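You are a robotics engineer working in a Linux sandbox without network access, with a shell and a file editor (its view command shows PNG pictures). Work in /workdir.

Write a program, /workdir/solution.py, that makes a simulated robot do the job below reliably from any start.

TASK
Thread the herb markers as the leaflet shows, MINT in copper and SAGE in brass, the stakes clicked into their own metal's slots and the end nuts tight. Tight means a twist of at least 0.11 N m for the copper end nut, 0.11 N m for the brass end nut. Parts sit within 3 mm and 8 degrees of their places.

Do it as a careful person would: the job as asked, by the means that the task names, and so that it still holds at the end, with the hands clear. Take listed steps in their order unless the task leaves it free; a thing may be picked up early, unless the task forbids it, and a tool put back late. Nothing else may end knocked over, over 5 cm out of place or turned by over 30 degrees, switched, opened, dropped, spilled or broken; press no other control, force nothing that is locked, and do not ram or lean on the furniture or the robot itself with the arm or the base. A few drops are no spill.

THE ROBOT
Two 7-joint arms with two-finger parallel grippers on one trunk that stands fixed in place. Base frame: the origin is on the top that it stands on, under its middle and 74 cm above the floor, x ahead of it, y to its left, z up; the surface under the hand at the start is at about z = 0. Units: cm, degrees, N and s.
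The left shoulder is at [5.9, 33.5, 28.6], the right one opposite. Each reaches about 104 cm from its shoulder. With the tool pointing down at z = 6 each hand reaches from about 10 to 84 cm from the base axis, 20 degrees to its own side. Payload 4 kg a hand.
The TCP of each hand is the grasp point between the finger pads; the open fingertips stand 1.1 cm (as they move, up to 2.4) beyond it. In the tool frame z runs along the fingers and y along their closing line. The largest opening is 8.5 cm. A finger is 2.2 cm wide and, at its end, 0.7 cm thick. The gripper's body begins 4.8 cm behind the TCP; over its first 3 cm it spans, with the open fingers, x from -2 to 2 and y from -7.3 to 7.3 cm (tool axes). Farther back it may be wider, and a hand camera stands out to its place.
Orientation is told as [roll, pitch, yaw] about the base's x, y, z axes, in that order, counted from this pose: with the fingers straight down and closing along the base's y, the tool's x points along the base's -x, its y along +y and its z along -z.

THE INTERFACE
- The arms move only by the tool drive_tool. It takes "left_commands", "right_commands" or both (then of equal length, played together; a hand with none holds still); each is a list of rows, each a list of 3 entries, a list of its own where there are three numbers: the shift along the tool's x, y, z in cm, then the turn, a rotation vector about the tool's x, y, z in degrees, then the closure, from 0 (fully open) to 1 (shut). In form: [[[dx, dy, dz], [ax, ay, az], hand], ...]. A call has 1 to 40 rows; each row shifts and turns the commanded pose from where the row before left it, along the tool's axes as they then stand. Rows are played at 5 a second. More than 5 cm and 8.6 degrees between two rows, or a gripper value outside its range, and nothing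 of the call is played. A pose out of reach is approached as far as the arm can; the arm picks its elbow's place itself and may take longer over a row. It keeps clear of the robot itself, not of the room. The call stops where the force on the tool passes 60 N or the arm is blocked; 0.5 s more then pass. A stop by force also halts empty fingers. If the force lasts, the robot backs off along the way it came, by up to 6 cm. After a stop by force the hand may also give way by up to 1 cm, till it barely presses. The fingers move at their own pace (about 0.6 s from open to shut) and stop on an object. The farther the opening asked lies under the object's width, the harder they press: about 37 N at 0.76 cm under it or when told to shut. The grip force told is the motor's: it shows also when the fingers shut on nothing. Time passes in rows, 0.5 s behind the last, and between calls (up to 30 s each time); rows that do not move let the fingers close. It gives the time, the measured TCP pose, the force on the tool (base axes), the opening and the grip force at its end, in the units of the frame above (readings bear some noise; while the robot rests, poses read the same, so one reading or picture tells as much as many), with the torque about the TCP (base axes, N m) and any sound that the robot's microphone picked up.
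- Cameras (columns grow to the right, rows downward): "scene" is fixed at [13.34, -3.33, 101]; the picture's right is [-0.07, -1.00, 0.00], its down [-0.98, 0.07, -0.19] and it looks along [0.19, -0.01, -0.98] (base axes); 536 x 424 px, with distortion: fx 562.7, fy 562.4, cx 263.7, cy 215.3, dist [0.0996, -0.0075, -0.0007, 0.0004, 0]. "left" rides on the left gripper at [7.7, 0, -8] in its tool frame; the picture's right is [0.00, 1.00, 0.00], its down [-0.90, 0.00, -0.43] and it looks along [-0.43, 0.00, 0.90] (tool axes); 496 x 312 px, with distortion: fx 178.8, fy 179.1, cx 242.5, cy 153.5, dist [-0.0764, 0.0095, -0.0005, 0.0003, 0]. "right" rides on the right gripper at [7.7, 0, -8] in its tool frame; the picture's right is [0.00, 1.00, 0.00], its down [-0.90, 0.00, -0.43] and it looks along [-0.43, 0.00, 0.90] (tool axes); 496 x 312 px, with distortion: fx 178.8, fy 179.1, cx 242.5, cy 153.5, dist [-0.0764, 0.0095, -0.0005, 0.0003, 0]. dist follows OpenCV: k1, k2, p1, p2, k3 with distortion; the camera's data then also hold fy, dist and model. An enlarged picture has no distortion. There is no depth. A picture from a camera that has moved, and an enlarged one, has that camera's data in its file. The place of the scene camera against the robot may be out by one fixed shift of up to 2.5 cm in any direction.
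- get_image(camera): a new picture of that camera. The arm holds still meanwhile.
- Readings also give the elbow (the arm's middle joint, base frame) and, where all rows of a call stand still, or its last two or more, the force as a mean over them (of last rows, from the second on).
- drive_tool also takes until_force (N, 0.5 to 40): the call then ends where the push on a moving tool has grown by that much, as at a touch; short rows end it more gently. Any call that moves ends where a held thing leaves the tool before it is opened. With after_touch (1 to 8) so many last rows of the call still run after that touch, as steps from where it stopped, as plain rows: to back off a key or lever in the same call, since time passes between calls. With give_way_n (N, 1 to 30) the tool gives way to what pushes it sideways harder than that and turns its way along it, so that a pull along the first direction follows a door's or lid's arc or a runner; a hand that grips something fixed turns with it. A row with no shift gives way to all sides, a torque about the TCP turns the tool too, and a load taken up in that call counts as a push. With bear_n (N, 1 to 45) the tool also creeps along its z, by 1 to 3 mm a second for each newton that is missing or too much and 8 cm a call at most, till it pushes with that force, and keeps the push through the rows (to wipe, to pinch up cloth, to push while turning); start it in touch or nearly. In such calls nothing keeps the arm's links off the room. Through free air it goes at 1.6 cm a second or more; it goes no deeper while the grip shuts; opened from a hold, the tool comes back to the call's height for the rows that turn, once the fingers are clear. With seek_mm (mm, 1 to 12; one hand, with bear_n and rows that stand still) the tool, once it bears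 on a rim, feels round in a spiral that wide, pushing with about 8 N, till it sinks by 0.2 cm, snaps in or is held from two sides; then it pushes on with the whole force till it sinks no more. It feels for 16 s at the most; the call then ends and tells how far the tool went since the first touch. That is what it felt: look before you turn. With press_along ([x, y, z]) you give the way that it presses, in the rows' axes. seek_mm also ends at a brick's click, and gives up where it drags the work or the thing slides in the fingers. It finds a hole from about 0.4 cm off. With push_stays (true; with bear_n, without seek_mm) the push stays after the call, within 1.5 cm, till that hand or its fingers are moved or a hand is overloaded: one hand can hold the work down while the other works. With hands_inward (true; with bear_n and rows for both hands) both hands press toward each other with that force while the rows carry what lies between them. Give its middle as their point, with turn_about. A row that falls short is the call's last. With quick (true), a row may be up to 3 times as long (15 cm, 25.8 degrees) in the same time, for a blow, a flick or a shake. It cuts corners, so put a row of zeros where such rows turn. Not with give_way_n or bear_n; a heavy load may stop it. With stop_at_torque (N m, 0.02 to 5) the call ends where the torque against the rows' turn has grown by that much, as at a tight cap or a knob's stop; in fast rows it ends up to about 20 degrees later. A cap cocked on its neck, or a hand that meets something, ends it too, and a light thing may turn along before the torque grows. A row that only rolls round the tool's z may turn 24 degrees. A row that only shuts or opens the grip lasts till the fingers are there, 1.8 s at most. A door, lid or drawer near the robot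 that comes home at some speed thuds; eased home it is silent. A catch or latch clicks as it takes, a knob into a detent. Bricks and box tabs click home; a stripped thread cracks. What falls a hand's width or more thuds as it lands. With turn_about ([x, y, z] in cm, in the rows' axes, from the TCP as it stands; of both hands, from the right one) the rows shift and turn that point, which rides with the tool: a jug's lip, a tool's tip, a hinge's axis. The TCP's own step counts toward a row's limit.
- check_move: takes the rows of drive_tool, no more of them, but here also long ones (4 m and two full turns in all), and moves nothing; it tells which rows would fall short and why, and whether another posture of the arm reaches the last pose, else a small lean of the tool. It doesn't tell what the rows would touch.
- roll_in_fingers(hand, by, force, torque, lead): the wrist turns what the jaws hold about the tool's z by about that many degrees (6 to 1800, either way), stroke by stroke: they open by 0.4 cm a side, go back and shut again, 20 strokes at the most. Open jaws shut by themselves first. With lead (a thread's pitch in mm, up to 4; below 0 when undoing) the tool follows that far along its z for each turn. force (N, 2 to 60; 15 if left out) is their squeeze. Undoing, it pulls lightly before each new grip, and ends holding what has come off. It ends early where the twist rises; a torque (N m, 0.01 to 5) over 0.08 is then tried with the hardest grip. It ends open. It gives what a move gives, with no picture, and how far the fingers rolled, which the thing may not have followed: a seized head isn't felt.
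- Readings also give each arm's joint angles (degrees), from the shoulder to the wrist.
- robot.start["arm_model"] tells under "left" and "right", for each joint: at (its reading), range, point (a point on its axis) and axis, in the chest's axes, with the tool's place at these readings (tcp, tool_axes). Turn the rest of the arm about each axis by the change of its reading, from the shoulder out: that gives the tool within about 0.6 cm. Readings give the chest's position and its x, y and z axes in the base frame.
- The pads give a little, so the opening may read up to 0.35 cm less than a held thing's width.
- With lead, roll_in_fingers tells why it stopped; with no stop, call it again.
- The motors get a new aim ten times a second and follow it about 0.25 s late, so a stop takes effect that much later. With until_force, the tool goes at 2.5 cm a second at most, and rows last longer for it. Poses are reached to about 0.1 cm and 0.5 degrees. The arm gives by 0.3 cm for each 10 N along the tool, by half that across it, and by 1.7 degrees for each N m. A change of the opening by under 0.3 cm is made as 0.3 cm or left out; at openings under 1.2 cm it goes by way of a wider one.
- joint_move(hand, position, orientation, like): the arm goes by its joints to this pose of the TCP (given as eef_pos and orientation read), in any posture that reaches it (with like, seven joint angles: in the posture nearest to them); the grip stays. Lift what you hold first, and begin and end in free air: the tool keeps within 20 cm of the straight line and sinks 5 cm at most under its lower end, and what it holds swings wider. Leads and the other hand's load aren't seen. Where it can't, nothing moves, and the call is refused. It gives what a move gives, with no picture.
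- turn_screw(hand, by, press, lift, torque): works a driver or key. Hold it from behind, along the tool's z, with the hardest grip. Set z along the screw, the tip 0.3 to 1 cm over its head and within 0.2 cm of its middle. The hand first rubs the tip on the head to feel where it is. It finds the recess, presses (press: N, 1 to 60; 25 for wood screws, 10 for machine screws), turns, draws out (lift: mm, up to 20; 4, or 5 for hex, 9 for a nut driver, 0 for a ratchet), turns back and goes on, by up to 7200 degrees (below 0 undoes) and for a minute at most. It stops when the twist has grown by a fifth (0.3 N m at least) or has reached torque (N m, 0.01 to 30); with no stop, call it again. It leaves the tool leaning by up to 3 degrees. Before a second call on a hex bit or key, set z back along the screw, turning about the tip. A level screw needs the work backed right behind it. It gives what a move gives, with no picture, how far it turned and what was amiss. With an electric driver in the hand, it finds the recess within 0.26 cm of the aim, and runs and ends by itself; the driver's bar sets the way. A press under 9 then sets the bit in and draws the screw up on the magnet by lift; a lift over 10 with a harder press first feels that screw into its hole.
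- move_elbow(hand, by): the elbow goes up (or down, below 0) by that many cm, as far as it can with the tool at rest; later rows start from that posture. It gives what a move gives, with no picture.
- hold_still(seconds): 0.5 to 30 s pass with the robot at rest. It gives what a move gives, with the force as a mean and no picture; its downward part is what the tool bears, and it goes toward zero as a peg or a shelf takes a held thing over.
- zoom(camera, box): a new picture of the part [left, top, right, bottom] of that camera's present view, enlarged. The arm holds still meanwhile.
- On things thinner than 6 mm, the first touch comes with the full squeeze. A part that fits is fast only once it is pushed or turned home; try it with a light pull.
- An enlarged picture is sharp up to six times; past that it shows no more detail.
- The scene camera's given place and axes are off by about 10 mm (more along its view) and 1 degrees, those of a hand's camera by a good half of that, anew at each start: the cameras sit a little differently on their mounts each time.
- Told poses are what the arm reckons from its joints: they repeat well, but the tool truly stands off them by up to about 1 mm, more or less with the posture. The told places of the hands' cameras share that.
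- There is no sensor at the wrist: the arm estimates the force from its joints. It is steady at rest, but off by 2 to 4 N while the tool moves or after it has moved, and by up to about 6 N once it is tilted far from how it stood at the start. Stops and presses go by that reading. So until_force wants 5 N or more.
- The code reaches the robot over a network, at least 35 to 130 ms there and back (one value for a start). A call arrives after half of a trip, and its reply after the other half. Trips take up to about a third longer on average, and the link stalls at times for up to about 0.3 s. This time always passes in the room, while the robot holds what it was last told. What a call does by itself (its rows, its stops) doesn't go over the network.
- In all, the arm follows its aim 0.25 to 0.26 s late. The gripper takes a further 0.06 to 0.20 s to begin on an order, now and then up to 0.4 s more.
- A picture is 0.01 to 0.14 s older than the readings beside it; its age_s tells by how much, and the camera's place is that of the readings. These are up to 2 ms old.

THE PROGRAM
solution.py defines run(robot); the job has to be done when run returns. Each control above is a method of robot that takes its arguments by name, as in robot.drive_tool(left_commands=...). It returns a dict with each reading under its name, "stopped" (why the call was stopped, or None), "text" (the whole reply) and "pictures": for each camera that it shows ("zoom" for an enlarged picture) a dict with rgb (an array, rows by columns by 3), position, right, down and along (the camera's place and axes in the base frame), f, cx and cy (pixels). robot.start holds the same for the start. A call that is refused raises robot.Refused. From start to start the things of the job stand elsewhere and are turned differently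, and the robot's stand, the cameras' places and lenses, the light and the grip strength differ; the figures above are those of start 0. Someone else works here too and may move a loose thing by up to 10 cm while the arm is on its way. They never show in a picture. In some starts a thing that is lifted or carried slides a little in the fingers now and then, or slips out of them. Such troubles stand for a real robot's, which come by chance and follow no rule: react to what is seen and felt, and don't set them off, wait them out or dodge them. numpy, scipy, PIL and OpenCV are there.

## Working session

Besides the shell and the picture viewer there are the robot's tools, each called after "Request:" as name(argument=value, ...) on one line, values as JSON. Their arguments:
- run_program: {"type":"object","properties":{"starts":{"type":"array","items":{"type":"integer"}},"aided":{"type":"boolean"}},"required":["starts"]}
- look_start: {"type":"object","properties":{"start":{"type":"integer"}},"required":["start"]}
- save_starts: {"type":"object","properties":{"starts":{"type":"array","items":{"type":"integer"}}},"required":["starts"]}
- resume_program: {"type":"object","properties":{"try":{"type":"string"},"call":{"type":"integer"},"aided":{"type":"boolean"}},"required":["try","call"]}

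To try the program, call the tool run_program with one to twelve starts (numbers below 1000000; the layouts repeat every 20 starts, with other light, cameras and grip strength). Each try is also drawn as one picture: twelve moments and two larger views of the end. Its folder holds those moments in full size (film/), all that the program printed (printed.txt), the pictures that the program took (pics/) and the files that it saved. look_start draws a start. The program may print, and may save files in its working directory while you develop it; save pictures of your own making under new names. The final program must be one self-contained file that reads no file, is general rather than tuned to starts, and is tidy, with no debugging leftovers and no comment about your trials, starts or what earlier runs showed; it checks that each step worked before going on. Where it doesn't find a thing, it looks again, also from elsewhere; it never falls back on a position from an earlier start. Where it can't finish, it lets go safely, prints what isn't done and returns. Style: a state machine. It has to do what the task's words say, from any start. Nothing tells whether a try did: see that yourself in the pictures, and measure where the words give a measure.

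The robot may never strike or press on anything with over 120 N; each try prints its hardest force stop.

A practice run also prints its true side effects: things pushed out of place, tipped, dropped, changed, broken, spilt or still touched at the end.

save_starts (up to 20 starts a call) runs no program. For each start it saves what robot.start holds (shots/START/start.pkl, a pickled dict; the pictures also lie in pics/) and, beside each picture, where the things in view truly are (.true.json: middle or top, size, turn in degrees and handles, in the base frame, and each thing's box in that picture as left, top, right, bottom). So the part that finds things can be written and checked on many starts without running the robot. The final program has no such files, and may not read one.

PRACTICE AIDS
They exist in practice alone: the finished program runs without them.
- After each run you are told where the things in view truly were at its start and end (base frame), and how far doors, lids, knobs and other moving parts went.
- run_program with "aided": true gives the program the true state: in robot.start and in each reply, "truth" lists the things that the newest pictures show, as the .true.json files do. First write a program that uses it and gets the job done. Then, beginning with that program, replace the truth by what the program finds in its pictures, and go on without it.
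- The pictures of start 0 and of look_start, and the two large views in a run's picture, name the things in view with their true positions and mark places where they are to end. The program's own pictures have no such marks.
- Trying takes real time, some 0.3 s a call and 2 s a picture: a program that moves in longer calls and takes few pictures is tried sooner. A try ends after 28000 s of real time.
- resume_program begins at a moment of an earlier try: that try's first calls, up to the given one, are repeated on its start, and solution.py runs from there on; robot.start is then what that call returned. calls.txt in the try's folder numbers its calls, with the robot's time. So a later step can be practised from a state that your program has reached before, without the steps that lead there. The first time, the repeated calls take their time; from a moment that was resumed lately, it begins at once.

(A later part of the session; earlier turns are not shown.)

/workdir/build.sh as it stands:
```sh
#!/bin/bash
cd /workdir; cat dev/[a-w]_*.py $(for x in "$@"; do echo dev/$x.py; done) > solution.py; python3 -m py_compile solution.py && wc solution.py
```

```bash
cd /workdir && ls && wc -l dev/* && cat t24.py
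```

```text
__pycache__
build.sh
data
dev
ed.py
lib.py
mkresume.py
mock.py
montage.py
off.py
pics
runs
shots
show.py
solution.py
start0
t1.py
t10.py
t11.py
t12.py
t13.py
t14.py
t15.py
t16.py
t17.py
t18.py
t19.py
t2.py
t20.py
t21.py
t22.py
t23.py
t24.py
t25.py
t26.py
t27.py
t28.py
t3.py
t30.py
t31.py
t32.py
t33.py
t4.py
t5.py
t6.py
t7.py
t8.py
t9.py
v
    87 dev/a_geom.py
    63 dev/b_arm.py
   104 dev/c_room.py
   101 dev/d_view.py
   193 dev/e_fit.py
   251 dev/f_rig.py
    60 dev/g_shapes.py
    42 dev/h_calib.py
    91 dev/i_survey.py
   274 dev/j_parts.py
   189 dev/k_bench.py
   162 dev/l_plan.py
   594 dev/m_job.py
    34 dev/x0.py
    41 dev/x1.py
    48 dev/x2.py
    52 dev/x3.py
    40 dev/x4.py
     6 dev/x5.py
    16 dev/x6.py
    40 dev/x_dev.py
   106 dev/x_log.py
     1 dev/x_res.py
     2 dev/x_resume.py
  2597 total
from lib import *
import time,sys
D=loadall(); rng=np.random.default_rng(0); R=pickle.load(open('data/scene.pkl','rb')); M=[]
L=dict(red='M',yellow='I',pink='N',teal='T',purple='S',orange='A',green='G',blue='E',white='O',grey='R')
t0=time.time(); n=0
_r=read_cube
def read_cube(*a):
    r=_r(*a); ms.append(round(r[2],2)); return r
def floors(s,p):
    dd=min(Block.between((-a,-b,-9),(a,b,9),R[s]['B'][h]).distance(p) for h,(a,b) in BOARD_HALVES.items())
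    return [0] if dd>1.7 else [.8] if dd<-.6 else [0,.8]
O=[]
for s,d in D.items():
    if s%2!=int(sys.argv[1]): continue
    for k,t in parts_of(d).items():
        if k not in d['views']: continue
        vs=d['views'][k]; c=np.array(t['centre']); p=c+rng.normal(0,.25,3); n+=1; ms=[]
        r=recognise(vs,p,tint_at(d['views']['survey'][int(c[1]<0):][:1],c+rng.normal(0,.1,3)),floors(s,p))
        want=L[k.split()[0]]+' bead' if 'letter' in k else 'glass bead' if 'glass' in k else k
        (M if 'letter' in k else O).append(max(ms))
        if r is None: print(s,k,t['tilt'],'NONE',ms); continue
        kind,F,level=r; a=angle_between(F[:3,2],Z); tt=t['tilt']
        if kind.reversible: a,tt=min(a,180-a),min(tt,180-tt)
        if kind.name!=want or abs(a-tt)>6 or np.linalg.norm((F[:3,3]-c)*(1,1,.5))>.3: print(s,k,t['tilt'],round(a),F[:3,3]-c,kind.name,ms)
print((time.time()-t0)/n,sorted(M)[:8],sorted(O)[-8:])
```

```bash
cd /workdir && cat dev/m_job.py
```

```text
# ---------------------------------------------------------------- the job

Step = collections.namedtuple("Step", "metal kind")
STEPS = [Step(metal, None) for metal in WORDS] + [Step(metal, GLASS_BEAD) for metal in WORDS]
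STEPS += [Step(metal, CUBES[WORDS[metal][-layer]]) for layer in (1, 2, 3, 4) for metal in ("brass", "copper")]
STEPS += [Step(metal, NUTS[metal]) for metal in WORDS]

OVERVIEWS = np.array([(30, 23, 0), (30, -23, 0), (31, 0, 0), (21, 12, 0), (21, -12, 0), (43, 14, 0), (43, -14, 0),
                      (24, 34, 0), (24, -38, 0), (42, 34, 0), (42, -38, 0)], float)
CALIBRATION_VIEWS = ((-45, 0, 7), (-135, 0, -7), (-180, 25, 0), (-225, 0, 7), (-90, -20, -7), (0, 20, 0), (45, 0, -7))
OVER_RODS = JIG_TOP + ROD_TIP + 6.5
TOUCH, HARDEST_PUSH = 6.0, 50.0
NUT_TORQUE, NUT_PITCH = 0.17, 0.8
TWIST_ALLOWANCE = 1.5
MOST_SETBACKS = 12

State = enum.Enum("State", "SURVEY CALIBRATE NEXT_STEP SEARCH FIND_STAKE PICK_STAKE HAND_OVER INSERT PRESS FIND_PART "
                           "PICK_PART SET_DOWN THREAD START_NUT TIGHTEN CHECK SQUARE RECOVER WITHDRAW END")


class Hold:
    """What the working hand holds: the thing's pose in the tool frame and its width between the pads."""

    def __init__(self, frame, width):
        self.frame, self.width = frame, width


class Job:
    """A state machine: each state is the method of the same name, which gives the state that follows."""

    def __init__(self, robot):
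        self.rig = Rig(robot)
        self.bench = Bench(self.rig)
        self.steps = list(STEPS)
        self.overviews, self.wide_views = [], list(self.rig.lenses.values())
        self.uncalibrated = list(HANDS)
        self.hand, self.hold, self.spot = HANDS[0], None, None
        self.ways_out = {}
        self.last_seen = self.on_rod = None
        self.placed = self.tight = False
        self.setbacks = self.searches = self.misses = self.checks = 0
        self.failed = State.SURVEY

    def run(self, state=State.SURVEY):
        while state is not State.END:
            try:
                state = getattr(self, state.name.lower())()
            except Setback as setback:
                print(f"{state.name}: {setback}")
                self.setbacks += 1
                self.failed = self.failed if state is State.RECOVER else state
                state = State.END if self.setbacks > MOST_SETBACKS + 3 else State.RECOVER
        for step in self.steps:
            print(f"Not done: {self.describe(step)}")

    @staticmethod
    def describe(step):
        return f"{step.kind.name} on the {step.metal} stake" if step.kind else f"{step.metal} stake in its slot"

    @property
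    def step(self):
        return self.steps[0]

    @property
    def finding(self):
        return State.FIND_PART if self.step.kind else State.FIND_STAKE

    def hand_for(self, place):
        return "left" if place[1] > self.bench.jig[1, 3] / 2 else "right"

    # --- holding

    def take_hold(self, frame, width):
        self.hold = Hold(frame, width)
        self.rig.loads[self.hand] = np.array([[*frame[:3, 3], 1.3]]) if self.step.kind else stake_balls(frame)

    def end_hold(self):
        self.rig.loads[self.hand], self.hold = NO_LOAD, None

    def held_pose(self):
        return self.rig.tool(self.hand) @ self.hold.frame

    def slipped_out(self):
        return self.rig.gap(self.hand) < 0.55 * self.hold.width

    def check_hold(self):
        if self.slipped_out():
            raise Setback("it has slipped out of the fingers")

    def measure_hold(self, leeway=0.07):
        """Looks at how a part or a hanging stake sits in the fingers; tells whether it was to be seen."""
        self.check_hold()
        frame, kind = self.held_pose(), self.step.kind
        if kind:
            found = in_fingers(kind, frame, self.rig.look(self.hand, frame[:3, 3], 2.0), leeway)
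        else:
            found = hanging_stake(frame, self.rig.look(self.hand, carry(frame, np.outer((-BLADE, 2), Z)), 1.0))
        if found is not None:
            self.take_hold(inverse(self.rig.tool(self.hand)) @ found, self.hold.width)
        return found is not None

    def carry_to(self, goal, posture):
        self.rig.travel(self.hand, goal, posture)
        self.check_hold()

    def routing(self):
        """The state that deals with what is held."""
        if self.misses >= 2:
            return State.SET_DOWN
        if not self.step.kind:
            return State.INSERT if self.hold.width < 1 else State.HAND_OVER
        return State.THREAD if readiness(self.step.kind, self.hold.frame, self.hold.width) <= 1 else State.SET_DOWN

    # --- close quarters

    def mark_way_out(self, hand, direction, goal):
        self.ways_out[hand] = (direction, goal[:3, 3] @ direction)

    def come_out(self, hand):
        """Takes a hand back from close quarters into free air."""
        if hand in self.ways_out:
            (direction, level), here = self.ways_out[hand], self.rig.aims[hand]
            self.rig.go(hand, shifted(here, direction * max(level - here[:3, 3] @ direction, 0)), 2.0)
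            del self.ways_out[hand]

    def feel_to(self, hand, goal, step, slack=0.0):
        """A slow move that ends at a touch; tells whether it came within the slack of its goal."""
        arrived = self.rig.glide(hand, goal, step, until_force=TOUCH)
        return arrived or np.linalg.norm(self.rig.tool(hand)[:3, 3] - goal[:3, 3]) < slack

    def seek(self):
        """Feels round for the hole or slot under what the hand holds."""
        rig, hand = self.rig, self.hand
        down = rig.tool(hand)[:3, :3].T @ -Z
        rig.drive(hand, rig.rest_rows(hand, 5), bear_n=8, seek_mm=4, press_along=down.tolist())
        rig.aims[hand] = rig.tool(hand)

    def leave_on_rod(self):
        """Lets go of what has been put in its place and lifts the hand off the rod."""
        self.placed, self.checks = True, 0
        self.rig.grip(self.hand, 3.0)
        self.end_hold()
        self.bench.stacks.setdefault(self.step.metal, [])
        self.bench.publish()
        self.mark_way_out(self.hand, Z, pose(place=Z * OVER_RODS))
        self.come_out(self.hand)
        return State.CHECK

    # --- looking

    def check_jig(self):
        """Looks at the jig, so that the next moves go by where it stands now."""
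        moved = self.bench.track_jig(self.rig.look(self.hand, carry(self.bench.jig, JIG_CORNERS), 1.0))
        if moved is None:
            moved = self.bench.track_jig(self.rig.look_round(self.hand))
        if moved is None or moved > 1.5:
            raise Setback("the jig is not where it was")

    def overview(self, middle):
        hand = "left" if middle[1] >= 0 else "right"
        tool = self.rig.viewpoint(middle, 45, 0, 11)
        self.rig.park(OTHER[hand])
        if self.rig.posture(hand, [tool])[0] is None or self.rig.hand_room(hand, tool)[0] < 2:
            tool = self.rig.take_vantage(hand, middle, 40, 11)[0]
        else:
            self.rig.travel(hand, tool)
        corners = grid((-21, 21), (-30, 30), [0.0]) @ turn(Z, heading(tool[:3, 0])).T
        return hand, self.rig.look(hand, middle + corners)

    def look_in_stereo(self, points, spare, shunned=()):
        first, second = self.rig.take_vantage(self.hand, np.mean(points, axis=0), 21, 0, (-7, 7), shunned)
        views = [self.rig.look(self.hand, points, spare)]
        self.rig.go(self.hand, second)
        return views + [self.rig.look(self.hand, points, spare)]

    # --- states: getting to know the bench

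    def survey(self):
        for middle in OVERVIEWS[len(self.overviews):max(len(self.overviews) + 1, 3)]:
            hand, view = self.overview(middle)
            self.overviews.append(view)
            self.wide_views.append(self.rig.look_round(hand))
        self.bench.find_fixtures(self.overviews, self.wide_views)
        return State.CALIBRATE

    def calibrate(self):
        rig, bench, hand, views = self.rig, self.bench, self.uncalibrated[0], []
        rig.park(OTHER[hand])
        for yaw, lean, aside in CALIBRATION_VIEWS:
            tool = rig.viewpoint(bench.jig[:3, 3], 20, yaw + 15 * rig.arms[hand].side + 20 * self.setbacks, lean, aside)
            if len(views) < 6 and rig.hand_room(hand, tool)[0] > 2 and rig.posture(hand, [tool])[0] is not None:
                rig.travel(hand, tool)
                views.append(rig.look(hand, carry(bench.jig, JIG_CORNERS), 1.5))
        jig, share = settle_eye(views, bench.jig) if len(views) > 3 else (None, 0)
        if share < JIG_MATCH:
            rig.eyes[hand].error = np.eye(4)
            bench.track_jig(self.overview(bench.jig[:3, 3] * (1, 1, 0))[1])
            raise Setback("the views of the jig do not agree")
        self.uncalibrated.pop(0)
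        bench.jig = copper_first(jig, views)
        bench.publish()
        if self.uncalibrated:
            return State.CALIBRATE
        bench.find_surroundings(self.overviews, self.wide_views)
        for view, middle in zip(self.overviews, OVERVIEWS):
            view.screens += rig.screens
            bench.take_in(view, middle)
        return State.NEXT_STEP

    def next_step(self):
        self.setbacks = self.searches = self.misses = 0
        self.last_seen, self.placed, self.tight = None, False, False
        return self.finding if self.steps else State.WITHDRAW

    def search(self):
        """Takes another overview, beginning where the thing was last seen."""
        middles = list(OVERVIEWS)
        if self.last_seen is not None:
            last = np.clip(self.last_seen, (20, -36, 0), (44, 32, 0))
            middles = [last] + sorted(middles, key=lambda middle: np.linalg.norm(middle - last))
        if self.searches >= len(middles):
            print(f"Nothing is to be found for: {self.describe(self.step)}")
            return State.WITHDRAW
        middle, self.searches = middles[self.searches], self.searches + 1
        view = self.overview(middle)[1]
        if view.frames(carry(self.bench.jig, JIG_CORNERS)).all():
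            self.bench.track_jig(view)
        self.bench.track_boards(view)
        self.bench.take_in(view, middle)
        return self.finding

    # --- states: the stakes

    def find_stake(self):
        metal, bench = self.step.metal, self.bench
        if metal not in bench.stakes:
            return State.SEARCH
        guess = bench.stakes[metal]
        self.hand, self.last_seen = self.hand_for(guess[:3, 3]), guess[:3, 3]
        found = locate_stake(metal, guess, self.look_in_stereo(carry(guess, STAKE_ENDS), 1.5))
        del bench.stakes[metal]
        if found is not None:
            bench.stakes[metal] = found
        bench.publish()
        return State.SEARCH if found is None else State.PICK_STAKE

    def pick_stake(self):
        rig, bench, hand, metal = self.rig, self.bench, self.hand, self.step.metal
        stake = bench.stakes[metal]
        (hover, tool, _), posture = plan_stake_grasp(rig, hand, metal, stake)
        rig.grip(hand, 3.2)
        rig.travel(hand, hover, posture)
        view = rig.look(hand, carry(stake, np.outer((-BLADE, 4), Z)), 1.0)
        seen, share = fit(STAKE, stake, [view], (0.3, 0.3, 0.02, 0.01, 0.01, 1), (0.3, 0.2, 0.1, 0.05), np.eye(3))
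        if share < 0.45:
            raise Setback("the stake is not where it was")
        tool = seen @ inverse(stake) @ tool
        self.mark_way_out(hand, Z, shifted(tool, LIFT * Z))
        rig.go(hand, tool @ pose(place=-2.5 * Z))
        if not self.feel_to(hand, tool, 0.5, 0.3):
            raise Setback("the fingers met something on their way to the stake")
        if abs(rig.grip(hand, 0) - 1.8) > 0.3:
            raise Setback("the fingers did not close on the collar")
        self.take_hold(inverse(tool) @ seen, 1.8)
        del bench.stakes[metal]
        bench.publish()
        self.come_out(hand)
        self.searches = 0
        return State.HAND_OVER

    def hand_over(self):
        """The other hand takes the stake's rod end on, so that it can hold the stake upright."""
        rig, giver, taker = self.rig, self.hand, OTHER[self.hand]
        self.check_hold()
        rig.park(taker)
        giving, posture, grasp = plan_hand_over(rig, giver, self.hold.frame)
        self.carry_to(giving, posture)
        self.misses += 1
        rig.grip(taker, 3.0)
        stake = self.held_pose()
        (before, _), posture = rig.choose(taker, [(0, [stake @ grasp @ pose(place=-9 * Z), stake @ grasp])])
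        rig.travel(taker, before, posture)
        self.check_hold()
        stake = offered_stake(stake, rig.look(giver, carry(stake, np.outer((-BLADE, 2), Z)), 1.5),
                              rig.look(taker, carry(stake, STAKE_ENDS), 2.5))
        if stake is None:
            raise Setback("the stake is not to be seen between the fingers")
        self.take_hold(inverse(rig.tool(giver)) @ stake, self.hold.width)
        tool = stake @ grasp
        rig.go(taker, tool @ pose(place=-7.5 * Z))
        self.mark_way_out(taker, -tool[:3, 2], before)
        if not self.feel_to(taker, tool, 0.5, 0.7):
            raise Setback("the fingers met something on their way to the rod")
        if not 0.3 < rig.grip(taker, 0) < 0.7:
            raise Setback("the fingers did not close on the rod")
        self.end_hold()
        self.hand, self.misses, frame = taker, 0, inverse(rig.tool(taker)) @ stake
        self.take_hold(shifted(frame, -frame[1, 3] * Y), 0.48)
        del self.ways_out[taker]
        self.mark_way_out(giver, -giving[:3, 2], giving @ pose(place=-APPROACH * Z))
        rig.grip(giver, 3.5)
        self.come_out(giver)
        return State.INSERT

    def insert(self):
        rig, bench, hand, metal = self.rig, self.bench, self.hand, self.step.metal
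        rig.park(OTHER[hand])
        self.measure_hold()

        def tool_for(yaw, height):
            return bench.seat(metal) @ pose(turn(Z, yaw), Z * height) @ inverse(self.hold.frame)

        options = [(0, [tool_for(yaw, height) for height in (BLADE + 3.5, -0.6)]) for yaw in (0, 180)]
        tools, posture = rig.choose(hand, [option for option in options
                                           if rig.hand_room(hand, option[1], load=NO_LOAD).min() > 0.5])
        yaw = 0 if tools is options[0][1] else 180
        self.carry_to(tools[0], posture)
        self.check_jig()
        self.measure_hold()
        self.mark_way_out(hand, Z, tools[0])
        self.misses += 1
        rig.go(hand, tool_for(yaw, BLADE + 1.2))
        self.measure_hold()
        rig.go(hand, tool_for(yaw, BLADE + 0.6))
        rig.sounds = ""
        if not self.feel_to(hand, tool_for(yaw, BLADE - 1.2), 0.2):
            self.seek()
        self.check_hold()
        if self.held_pose()[2, 3] - JIG_TOP > BLADE - 0.9:
            raise Setback("the blade did not find the slot")
        return State.PRESS

    def press(self):
        """Slides the blade down its slot and pushes till it clicks."""
        rig, hand = self.rig, self.hand
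        self.placed = True
        spare = self.held_pose()[2, 3] - JIG_TOP - 0.7
        if spare > 0 and not self.feel_to(hand, shifted(rig.aims[hand], -spare * Z), 0.5, 0.3):
            self.seek()
        aim = rig.aims[hand]
        for _ in range(30):
            clicked, aim = "snap" in rig.sounds or "click" in rig.sounds, shifted(aim, -0.3 * Z)
            rig.glide(hand, aim, 0.15)
            if clicked or rig.state["stopped"] or rig.force(hand)[2] > HARDEST_PUSH:
                break
            rig.aims[hand] = aim
        if not rig.state["stopped"]:
            rig.aims[hand] = aim
            rig.glide(hand, rig.tool(hand))
        return self.leave_on_rod()

    # --- states: the small parts

    def find_part(self):
        spot = self.bench.likeliest(self.step.kind, self.searches / 4)
        if spot is None:
            return State.SEARCH
        self.spot, self.hand = spot, self.hand_for(spot.place)
        if spot.kind:
            return State.PICK_PART
        spot.looks.append(self.rig.tool(self.hand))
        views = self.look_in_stereo([spot.place], 2.0, spot.looks[:-1])
        spot.looks[-1] = views[0].tool
        self.bench.identify(spot, views)
        if spot.kind is None and not self.searches:
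            self.last_seen = spot.place
            return State.SEARCH
        return State.FIND_PART

    def pick_part(self):
        rig, spot, kind = self.rig, self.spot, self.step.kind
        self.last_seen, self.searches, plans = spot.place, 0, []
        for hand in (self.hand, OTHER[self.hand]):
            if not plans or plans[0][0].cost > 11:
                rig.park(OTHER[hand])
                plans += [(plan, hand) for plan in [plan_grasp(rig, hand, spot)] if plan]
        spot.kind, spot.looks = None, []
        if not plans:
            raise Setback(f"there is no way to grasp the {kind.name}")
        plan, hand = min(plans, key=lambda pair: pair[0].cost)
        self.hand = hand
        spot.grasps.append(plan.tool)
        rig.park(OTHER[hand])
        rig.grip(hand, plan.opening)
        rig.travel(hand, plan.hover, plan.posture)
        seen = follow(kind, spot.frame, rig.look(hand, spot.place, 2.2))
        if seen is None:
            raise Setback(f"the {kind.name} is not where it was")
        tool = (seen @ inverse(spot.frame) if kind.letter else pose(place=seen[:3, 3] - spot.place)) @ plan.tool
        self.mark_way_out(hand, Z, shifted(tool, LIFT * Z))
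        rig.go(hand, tool @ pose(place=-2.4 * Z))
        if not self.feel_to(hand, tool, 0.5, 0.2):
            raise Setback(f"the fingers met something on their way to the {kind.name}")
        if abs(rig.grip(hand, 0) - plan.width) > 0.3:
            raise Setback(f"the fingers did not close on the {kind.name}")
        self.take_hold(plan.held, plan.width)
        self.bench.remove(spot)
        self.measure_hold(0.4)
        self.come_out(hand)
        return self.routing()

    def put_down(self):
        rig, hand, kind = self.rig, self.hand, self.step.kind
        for _ in range(3):
            held = self.hold.frame
            (above, tool), posture = plan_set_down(rig, self.bench, hand, kind, held, self.hold.width)
            self.carry_to(above, posture)
            if kind:
                self.measure_hold()
            if np.linalg.norm((held - self.hold.frame)[:3, 3]) < 0.15 and turn_between(held, self.hold.frame) < 6:
                break
        self.mark_way_out(hand, Z, above)
        rig.go(hand, shifted(tool, 2 * Z))
        self.feel_to(hand, tool, 0.4)
        self.last_seen = self.held_pose()[:3, 3]
        rig.grip(hand, self.hold.width + 1.4)
        self.end_hold()
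        self.come_out(hand)

    def set_down(self):
        """Puts the thing on the table, to take it anew with a better grasp."""
        self.put_down()
        kind, self.misses = self.step.kind, 0
        if kind:
            self.bench.add(Spot(self.last_seen, turn(Z, kind.hue)[:2, 0] * kind.strength))
        self.setbacks += 0.5
        return self.finding if self.setbacks < MOST_SETBACKS else State.WITHDRAW

    def thread(self):
        rig, bench, hand, (metal, kind) = self.rig, self.bench, self.hand, self.step
        rig.park(OTHER[hand])

        def tool_for(yaw, bottom):
            part = bench.seat(metal) @ pose(turn(Z, yaw + TWIST_ALLOWANCE), Z * (bottom + kind.half))
            return part @ inverse(kind.righted(self.hold.frame, -Z))

        def lowest():
            return max(bench.stack_height(metal) + 0.1, ROD_TIP + PALM + 0.35 - self.hold.frame[2, 3] - kind.half)

        options, yaws = [], range(0, 360, 90 if kind.letter else 30)
        for yaw in yaws:
            tools = [tool_for(yaw, bottom) for bottom in (ROD_TIP + 3, lowest())]
            room = rig.hand_room(hand, tools, 3.0, but=(metal,), load=NO_LOAD).min()
            cost = max(2 - room, 0) if room > 0.3 else np.inf
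            if kind.shape is NUT:
                posture = rig.posture(hand, tools)[0]
                cost += np.inf if posture is None else 4 - rig.arms[hand].wrist_room(posture) / 90
            options.append((cost, tools))
        tools, posture = rig.choose(hand, options)
        yaw = next(yaw for yaw, option in zip(yaws, options) if option[1] is tools)
        self.carry_to(tools[0], posture)
        self.check_jig()
        self.measure_hold()
        if self.routing() is not State.THREAD:
            return self.routing()
        self.mark_way_out(hand, Z, tools[0])
        self.misses += 1
        rig.go(hand, tool_for(yaw, ROD_TIP + 0.5))
        if not self.feel_to(hand, tool_for(yaw, ROD_TIP - 1.2), 0.2):
            self.seek()
        self.check_hold()
        bottom = self.held_pose()[2, 3] - kind.half - JIG_TOP
        if kind.shape is NUT:
            if abs(bottom - ROD_TIP + 0.35) > 0.45:
                raise Setback("the nut did not find the rod")
            return State.START_NUT
        if bottom > ROD_TIP - 0.9:
            raise Setback(f"the {kind.name} did not find the rod")
        self.feel_to(hand, shifted(rig.aims[hand], Z * (lowest() - bottom)), 0.5)
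        return self.leave_on_rod()

    def start_nut(self):
        """Gives the nut its first turn without letting go of it."""
        rig, hand = self.rig, self.hand
        self.placed = True
        down = rig.tool(hand)[:3, :3].T @ -Z
        count = int(np.clip((rig.arms[hand].wrist_room(rig.joints(hand)) - 15) // 8, 1, 40))
        rig.drive(hand, [[[0.0] * 3, (8 * down).tolist(), 1.0]] * count, turn_about=self.hold.frame[:3, 3].tolist(),
                  bear_n=5, press_along=down.tolist())
        rig.aims[hand] = rig.tool(hand)
        return self.leave_on_rod()

    def come_round(self, yaws, height, twists):
        """Lowers the open fingers round the top part of the stack, at a yaw from which the hand can twist so far."""
        rig, hand, metal, options = self.rig, self.hand, self.step.metal, []
        place = self.bench.seat(metal)[:2, 3]
        for yaw in yaws:
            tools = [pose(downward(yaw), (*place, OVER_RODS))]
            tools += [pose(downward(yaw + twist), (*place, height)) for twist in (0, *twists)]
            if rig.hand_room(hand, tools, 3.4, but=(metal,)).min() > 0.3:
                options.append((0, tools))
        (above, around, *_), posture = rig.choose(hand, options)
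        rig.grip(hand, 3.4)
        rig.travel(hand, above, posture)
        self.check_jig()
        around[:2, 3] = self.bench.seat(metal)[:2, 3]
        self.mark_way_out(hand, Z, above)
        if not self.feel_to(hand, around, 0.5, 0.3):
            raise Setback("the fingers met something on their way down the stake")

    def tighten(self):
        rig, hand = self.rig, self.hand
        lowest = JIG_TOP + self.bench.stack_height(self.step.metal) + 0.3 + fingertip(1.7)
        self.come_round(range(0, 360, 30), max(lowest, self.on_rod[2, 3] - 0.6 + fingertip(1.7)), (-45, 45))
        for _ in range(5):
            lead = NUT_PITCH if rig.tool(hand)[2, 3] > lowest else NUT_PITCH / 8
            reply = rig.call("roll_in_fingers", hand=hand, by=720, force=15, torque=NUT_TORQUE, lead=lead)
            rig.aims[hand] = rig.tool(hand)
            if "torque asked" in str(reply["stopped"]):
                self.tight = True
                return self.leave_on_rod()
        raise Setback("the nut does not come tight")

    def square(self):
        """Turns the top cube square to the jig."""
        rig, hand, cube = self.rig, self.hand, self.on_rod
        self.misses += 1
        twist = wrap(heading(self.bench.jig[:3, 0]) + TWIST_ALLOWANCE - heading(cube[:3, 0]), 90)
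        height = max(cube[2, 3] + fingertip(1.8) - 0.5, JIG_TOP + ROD_TIP + PALM + 0.35)
        self.come_round(heading(cube[:3, 0]) + np.arange(0, 360, 90), height, [twist])
        rig.grip(hand, 1.6)
        rig.go(hand, rig.aims[hand] @ pose(turn(Z, -twist)))
        return self.leave_on_rod()

    def check(self):
        """Looks, from another side each time, whether the thing sits in its place."""
        rig, bench, hand, (metal, kind) = self.rig, self.bench, self.hand, self.step
        self.checks += 1
        in_stack = pose(place=Z * (bench.stack_height(metal) + kind.half if kind else 0))
        here, aside = rig.aims[hand], rig.aims[hand] @ pose(place=6 * X)
        if self.checks == 1 and rig.hand_room(hand, aside)[0] > 1.5 and rig.posture(hand, [here, aside])[0] is not None:
            rig.go(hand, aside)
        else:
            rig.take_vantage(hand, (bench.seat(metal) @ in_stack)[:3, 3] + Z, 24, -25, shunned=[here])
        bench.track_jig(rig.look(hand, carry(bench.jig, JIG_CORNERS), 1.0))
        place = bench.seat(metal) @ in_stack
        view = rig.look(hand, place[:3, 3], 2.5)
        view.screens = [screen for screen in view.screens if screen not in rig.things.get(metal, [])]
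        self.on_rod = on_axis(kind, place, view)
        if self.on_rod is not None and kind in NUTS.values() and not self.tight:
            return State.TIGHTEN
        if self.on_rod is None or abs(self.on_rod[2, 3] - place[2, 3]) > 0.25:
            if self.checks < 4:
                return State.CHECK
            self.placed = self.tight = False
            if not kind:
                bench.stacks.pop(metal, None)
                bench.publish()
            raise Setback(f"not to be seen: {self.describe(self.step)}")
        askew = abs(wrap(heading(self.on_rod[:3, 0]) - heading(place[:3, 0]) - 1, 90))
        if kind and kind.letter and askew > 3.5 and self.misses < 4:
            return State.SQUARE
        if kind:
            bench.stacks[metal].append(kind)
            bench.publish()
        self.steps.pop(0)
        return State.NEXT_STEP

    # --- states: when something has gone wrong, and the end

    def recover(self):
        rig = self.rig
        if self.hold and (self.placed or self.slipped_out()):
            self.last_seen, self.searches = self.held_pose()[:3, 3], 0
            self.end_hold()
        for hand in list(self.ways_out):
            rig.aims[hand] = rig.tool(hand)
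            if rig.gap(hand) < 2.4 and not (self.hold and self.hand == hand):
                rig.grip(hand, 2.8)
            self.come_out(hand)
        if self.setbacks >= MOST_SETBACKS or not self.steps:
            return State.WITHDRAW
        if self.uncalibrated:
            return self.failed
        if self.hold:
            return self.routing()
        if self.placed:
            self.checks = max(self.checks, 1)
            return State.CHECK
        return State.SEARCH

    def withdraw(self):
        """Puts down what is still held and takes both hands clear."""
        if self.hold:
            self.put_down()
        for hand in HANDS:
            self.rig.park(hand)
        return State.END


def run(robot):
    Job(robot).run()
```

```bash
cd /workdir && sed -i 's/max(ms))/max(ms, default=0))/' t24.py && ./build.sh x_log && (python3 t24.py 0 > /tmp/t24_0.txt 2>&1 &) ; (cd /workdir; python3 t24.py 1 > /tmp/t24_1.txt 2>&1 &) ; cat dev/x_log.py; cat show.py; cat mkresume.py
```

```text
  2317  13949 118253 solution.py


# ======== dev harness
import pickle, time, traceback, zlib, base64
np.set_printoptions(precision=2,suppress=True,linewidth=200)
class D:
    n=0; log=[]; truth={}; state=''; job=None; out=None; marks={}; fixed={}; last=[]
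def say(*a):
    print(*a,file=D.out); D.out.flush()
def delta(F,F2): d=inverse(F)@F2; return np.r_[d[:3,3],np.degrees(Rotation.from_matrix(d[:3,:3]).as_rotvec())]
def near_truth(p):
    ts=[t for t in D.last if 'centre' in t and 'board' not in t['name'] and 'stake' not in t['name']]
    if not ts: return ''
    t=min(ts,key=lambda t:np.linalg.norm(np.array(t['centre'])-p)); return f"[truth {t['name']} err {p-np.array(t['centre'])} yaw {t.get('yaw')}]"
_call=Rig.call
def call(self,name,**k):
    D.n+=1; c0=time.process_time()
    try: r=_call(self,name,**k)
    except Setback as e: say(f'  #{D.n} {name} REFUSED {e} {k}'); D.n-=1; raise
    h=k.get('hand') or k.get('camera') or ('left' if 'left_commands' in k else 'right')
    if name in('zoom','get_image'):
        D.last=r.get('truth') or []
        pic=dict(r['pictures']['zoom' if name=='zoom' else h]); pic['rgb']=np.asarray(pic['rgb'],np.uint8)
        D.log.append(dict(tag=f'{D.n}_{D.state}',n=D.n,hand=h,pic=pic,tool=self.tool(h),gap=self.gap(h),joints=self.joints(h),eye=self.eyes[h].error,mount=self.eyes[h].mount,truth=r.get('truth')))
        say(f'  #{D.n} {name} {h}')
    else:
        extra=[l for l in r['text'].split('\n') if l and not l.startswith(('left_','right_','chest','time_s','left joints','right joints','truth'))]
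        o={a:(np.round(b,2).tolist() if not isinstance(b,str) else b) for a,b in k.items() if a not in('left_commands','right_commands','hand','position','orientation','like')}
        T=self.tool(h); say(f"  #{D.n} t={r['time_s']:.0f} {name} {h} {o or ''} -> {T[:3,3]} z{T[:3,2]} yaw {heading(-T[:3,0]):.0f} gap {self.gap(h)} F{self.force(h)}",' | '.join(extra)[:300])
    return r
Rig.call=call
def snapshot(j,state):
    r,b=j.rig,j.bench
    if b.jig is None or j.uncalibrated: return
    D.fixed.update(model=r.state['arm_model'],cloth=b.cloths[0].outside.astype(np.float16),leaflet=b.leaflet[0].frame,mounts={h:r.eyes[h].mount for h in HANDS})
    sp=[dict(place=s.place,tint=s.tint,kind=s.kind and s.kind.name,frame=s.frame,looks=list(s.looks),grasps=list(s.grasps)) for s in b.spots+([j.spot] if j.spot else [])]
    if D.n not in D.marks or state not in('RECOVER','WITHDRAW'): D.marks[D.n]=pickle.dumps(dict(state=state,readings={k:v for k,v in r.state.items() if k not in('pictures','text','truth','arm_model')},eyes={h:r.eyes[h].error for h in HANDS},aims=r.aims,closures=r.closures,loads=r.loads,jig=b.jig,boards=b.boards,stakes=b.stakes,
        stacks={m:[k.name for k in ks] for m,ks in b.stacks.items()},spots=sp,spot=(b.spots.index(j.spot) if j.spot in b.spots else -1) if j.spot else None,steps=len(j.steps),
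        hold=j.hold and vars(j.hold),job={k:v for k,v in vars(j).items() if isinstance(v,(int,float,str,np.ndarray,dict,type(None))) and k not in('hold','spot')},failed=j.failed.name))
def restore(j,m,fixed):
    r,b=j.rig,j.bench; K={k.name:k for k in KINDS}
    for h in HANDS: r.eyes[h].error=m['eyes'][h]; r.eyes[h].mount=fixed['mounts'][h]
    r.aims,r.closures,r.loads,b.jig,b.boards,b.stakes=[m[k] for k in('aims','closures','loads','jig','boards','stakes')]
    b.stacks={a:[K[n] for n in ks] for a,ks in m['stacks'].items()}
    b.leaflet=[Block(fixed['leaflet'],(10,21,15.3),.5)]; H=Heaps.__new__(Heaps); H.corner=HIGH+12; H.outside=fixed['cloth'].astype(float); b.cloths=[H]
    sp=[]
    for d in m['spots']:
        s=Spot(d['place'],d['tint']); s.kind=K.get(d['kind']); s.frame,s.looks,s.grasps=d['frame'],d['looks'],d['grasps']; sp.append(s)
    b.spots=sp[:-1] if m['spot'] is not None else sp; j.spot=None if m['spot'] is None else sp[m['spot']]
    j.steps=j.steps[len(j.steps)-m['steps']:]; j.uncalibrated=[]; vars(j).update(m['job']); j.failed=State[m['failed']]
    if m['hold']: j.hold=Hold.__new__(Hold); vars(j.hold).update(m['hold'])
    b.publish()
def wrap_state(name):
    f=getattr(Job,name)
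    def g(self):
        D.state=name; D.job=self; snapshot(self,name.upper()); c=time.process_time()
        say(f"== {name.upper()} after #{D.n} t={self.rig.state['time_s']:.0f} :",self.describe(self.step) if self.steps else '')
        try: return f(self)
        except Setback as e: say('  SETBACK',e); raise
        finally:
            if time.process_time()-c>3: say(f'  cpu {time.process_time()-c:.1f}')
    setattr(Job,name,g)
for s_ in State:
    if s_ is not State.END: wrap_state(s_.name.lower())
def spy(name,tell,owner=None):
    f=getattr(owner,name) if owner else globals()[name]
    def g(*a,**k):
        r=f(*a,**k)
        try: say('   ',name+':',tell(r,*a,**k))
        except Exception as e: say('   ',name,'spy failed',repr(e))
        return r
    setattr(owner,name,g) if owner else globals().__setitem__(name,g)
_fit=fit
def fit(*a,**k):
    r=_fit(*a,**k); D.share=r[1]; return r
_best_fit=best_fit
def best_fit(*a,**k):
    r=_best_fit(*a,**k); D.share=r[1]; return r
def drawn(shape,F):
    if D.log and F is not None: D.log[-1].setdefault('drawn',[]).append((next(n for n in('JIG','STAKE','GLASS','NUT','CUBE') if globals()[n] is shape),F))
    return ''
def tf(F): return f'{F[:3,3]} z{F[:3,2]} head {heading(F[:3,0]):.1f}'
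spy('settle_eye',lambda r,views,jig:f'{tf(r[0])} share {r[1]:.2f} eye {delta(np.eye(4),views[0].eye.error)}')
spy('recognise',lambda r,v,p,t,fl:f'{p} floors {fl} -> '+('None '+near_truth(p) if r is None else f'{r[0].name} {tf(r[1])} level {r[2]} {near_truth(r[1][:3,3])}'+drawn(r[0].shape,r[1])))
spy('follow',lambda r,k,F,v,*a:f'share {D.share:.2f} '+('None' if r is None else f'moved {r[:3,3]-F[:3,3]} {wrap(heading(r[:3,0])-heading(F[:3,0])):.1f} {near_truth(r[:3,3])}'+drawn(k.shape,r)))
spy('in_fingers',lambda r,k,F,v,*a:'None' if r is None else f'agree {agreement(k.shape,r,v):.2f} held {(inverse(v.tool)@r)[:3,3]} z{(inverse(v.tool)@r)[:3,2]} change {v.tool[:3,:3].T@(r-F)[:3,3]} {turn_between(r,F):.1f} {near_truth(r[:3,3])}'+drawn(k.shape,r))
for n_ in('offered_stake','hanging_stake'): spy(n_,lambda r,F,v,*a:f'share {D.share:.2f} '+('None' if r is None else f'change {delta(F,r)} foot moved {carry(r,-BLADE*Z)-carry(F,-BLADE*Z)}'+drawn(STAKE,r)))
spy('locate_stake',lambda r,m,g,v:'None' if r is None else f'{tf(r)} moved {r[:3,3]-g[:3,3]}'+drawn(STAKE,r))
spy('on_axis',lambda r,k,F,v,*a:f'share {D.share:.2f} '+('None' if r is None else f'off {delta(F,r)} {near_truth(r[:3,3])}'+drawn(k.shape if k else STAKE,r)))
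spy('plan_grasp',lambda r,rig,h,s:f'{h} '+('None' if r is None else f'cost {r.cost:.1f} tool z{r.tool[:3,2]} y{r.tool[:3,1]} opening {r.opening:.1f} held {r.held[:3,3]} z{r.held[:3,2]}'))
spy('track_jig',lambda r,b,v:f'moved {r} share {D.share:.2f} {tf(b.jig)}'+drawn(JIG,b.jig),Bench)
spy('take_in',lambda r,b,v,m:f'stakes { {k:f[:3,3] for k,f in b.stakes.items()} } spots '+' '.join(f"({s.place[0]:.0f},{s.place[1]:.0f} {(s.kind or min(KINDS,key=lambda k:k.unlike(s.tint))).name[:2]}{'!' if s.kind else ''})" for s in b.spots),Bench)
spy('find_fixtures',lambda r,b,*a:f'jig {tf(b.jig)} boards {[tf(f) for f in b.boards.values()]} leaflet {b.leaflet[0].frame[:3,3]}',Bench)
RESUME=None
def run(robot):
    D.out=open('trace.txt','w')
    try:
        if RESUME:
            n,m,fixed=pickle.loads(zlib.decompress(base64.b64decode(RESUME))); m=pickle.loads(m); D.n=n+2
            pics={h:robot.get_image(camera=h) for h in HANDS}
            robot.start={'arm_model':fixed['model'],**robot.start,**pics['right'],'pictures':{h:pics[h]['pictures'][h] for h in HANDS}}
            job=Job(robot); restore(job,m,fixed); job.run(State[m['state']])
        else: Job(robot).run()
    except Exception: traceback.print_exc(file=D.out); raise
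    finally:
        D.out.close(); pickle.dump(dict(log=D.log,marks=D.marks,fixed=D.fixed,truth={}),open('log.pkl','wb'))
# show.py RUNDIR cols scale n1 n2 ... : logged pictures with fitted outlines
from lib import *
import sys
d=pickle.load(open(sys.argv[1]+'/log.pkl','rb')); ims=[]
for l in d['log']:
    if any(str(l['n'])==t or l['tag'].endswith('_'+t) for t in sys.argv[4:]):
        e=Eye(l['mount']); e.error=l['eye']; v=View(l['pic'],e,l['tool'],[s.moved(l['tool']) for s in hand_screens(l['gap'])])
        im=bgr(v.rgb)
        for name,F in l.get('drawn',[]): overlay(v,globals()[name],F,im=im)
        cv2.putText(im,l['tag'],(4,16),0,.6,(0,255,255),2); ims.append(im)
montage(ims,'v/m.png',int(sys.argv[2]),float(sys.argv[3]))
import sys,pickle,zlib,base64
d=pickle.load(open(sys.argv[1]+'/log.pkl','rb')); n=int(sys.argv[2])
open('/workdir/dev/x_res.py','w').write('RESUME=%r\n'%base64.b64encode(zlib.compress(pickle.dumps((n,d['marks'][n],d['fixed'])))).decode())
print(pickle.loads(d['marks'][n])['state'])
```

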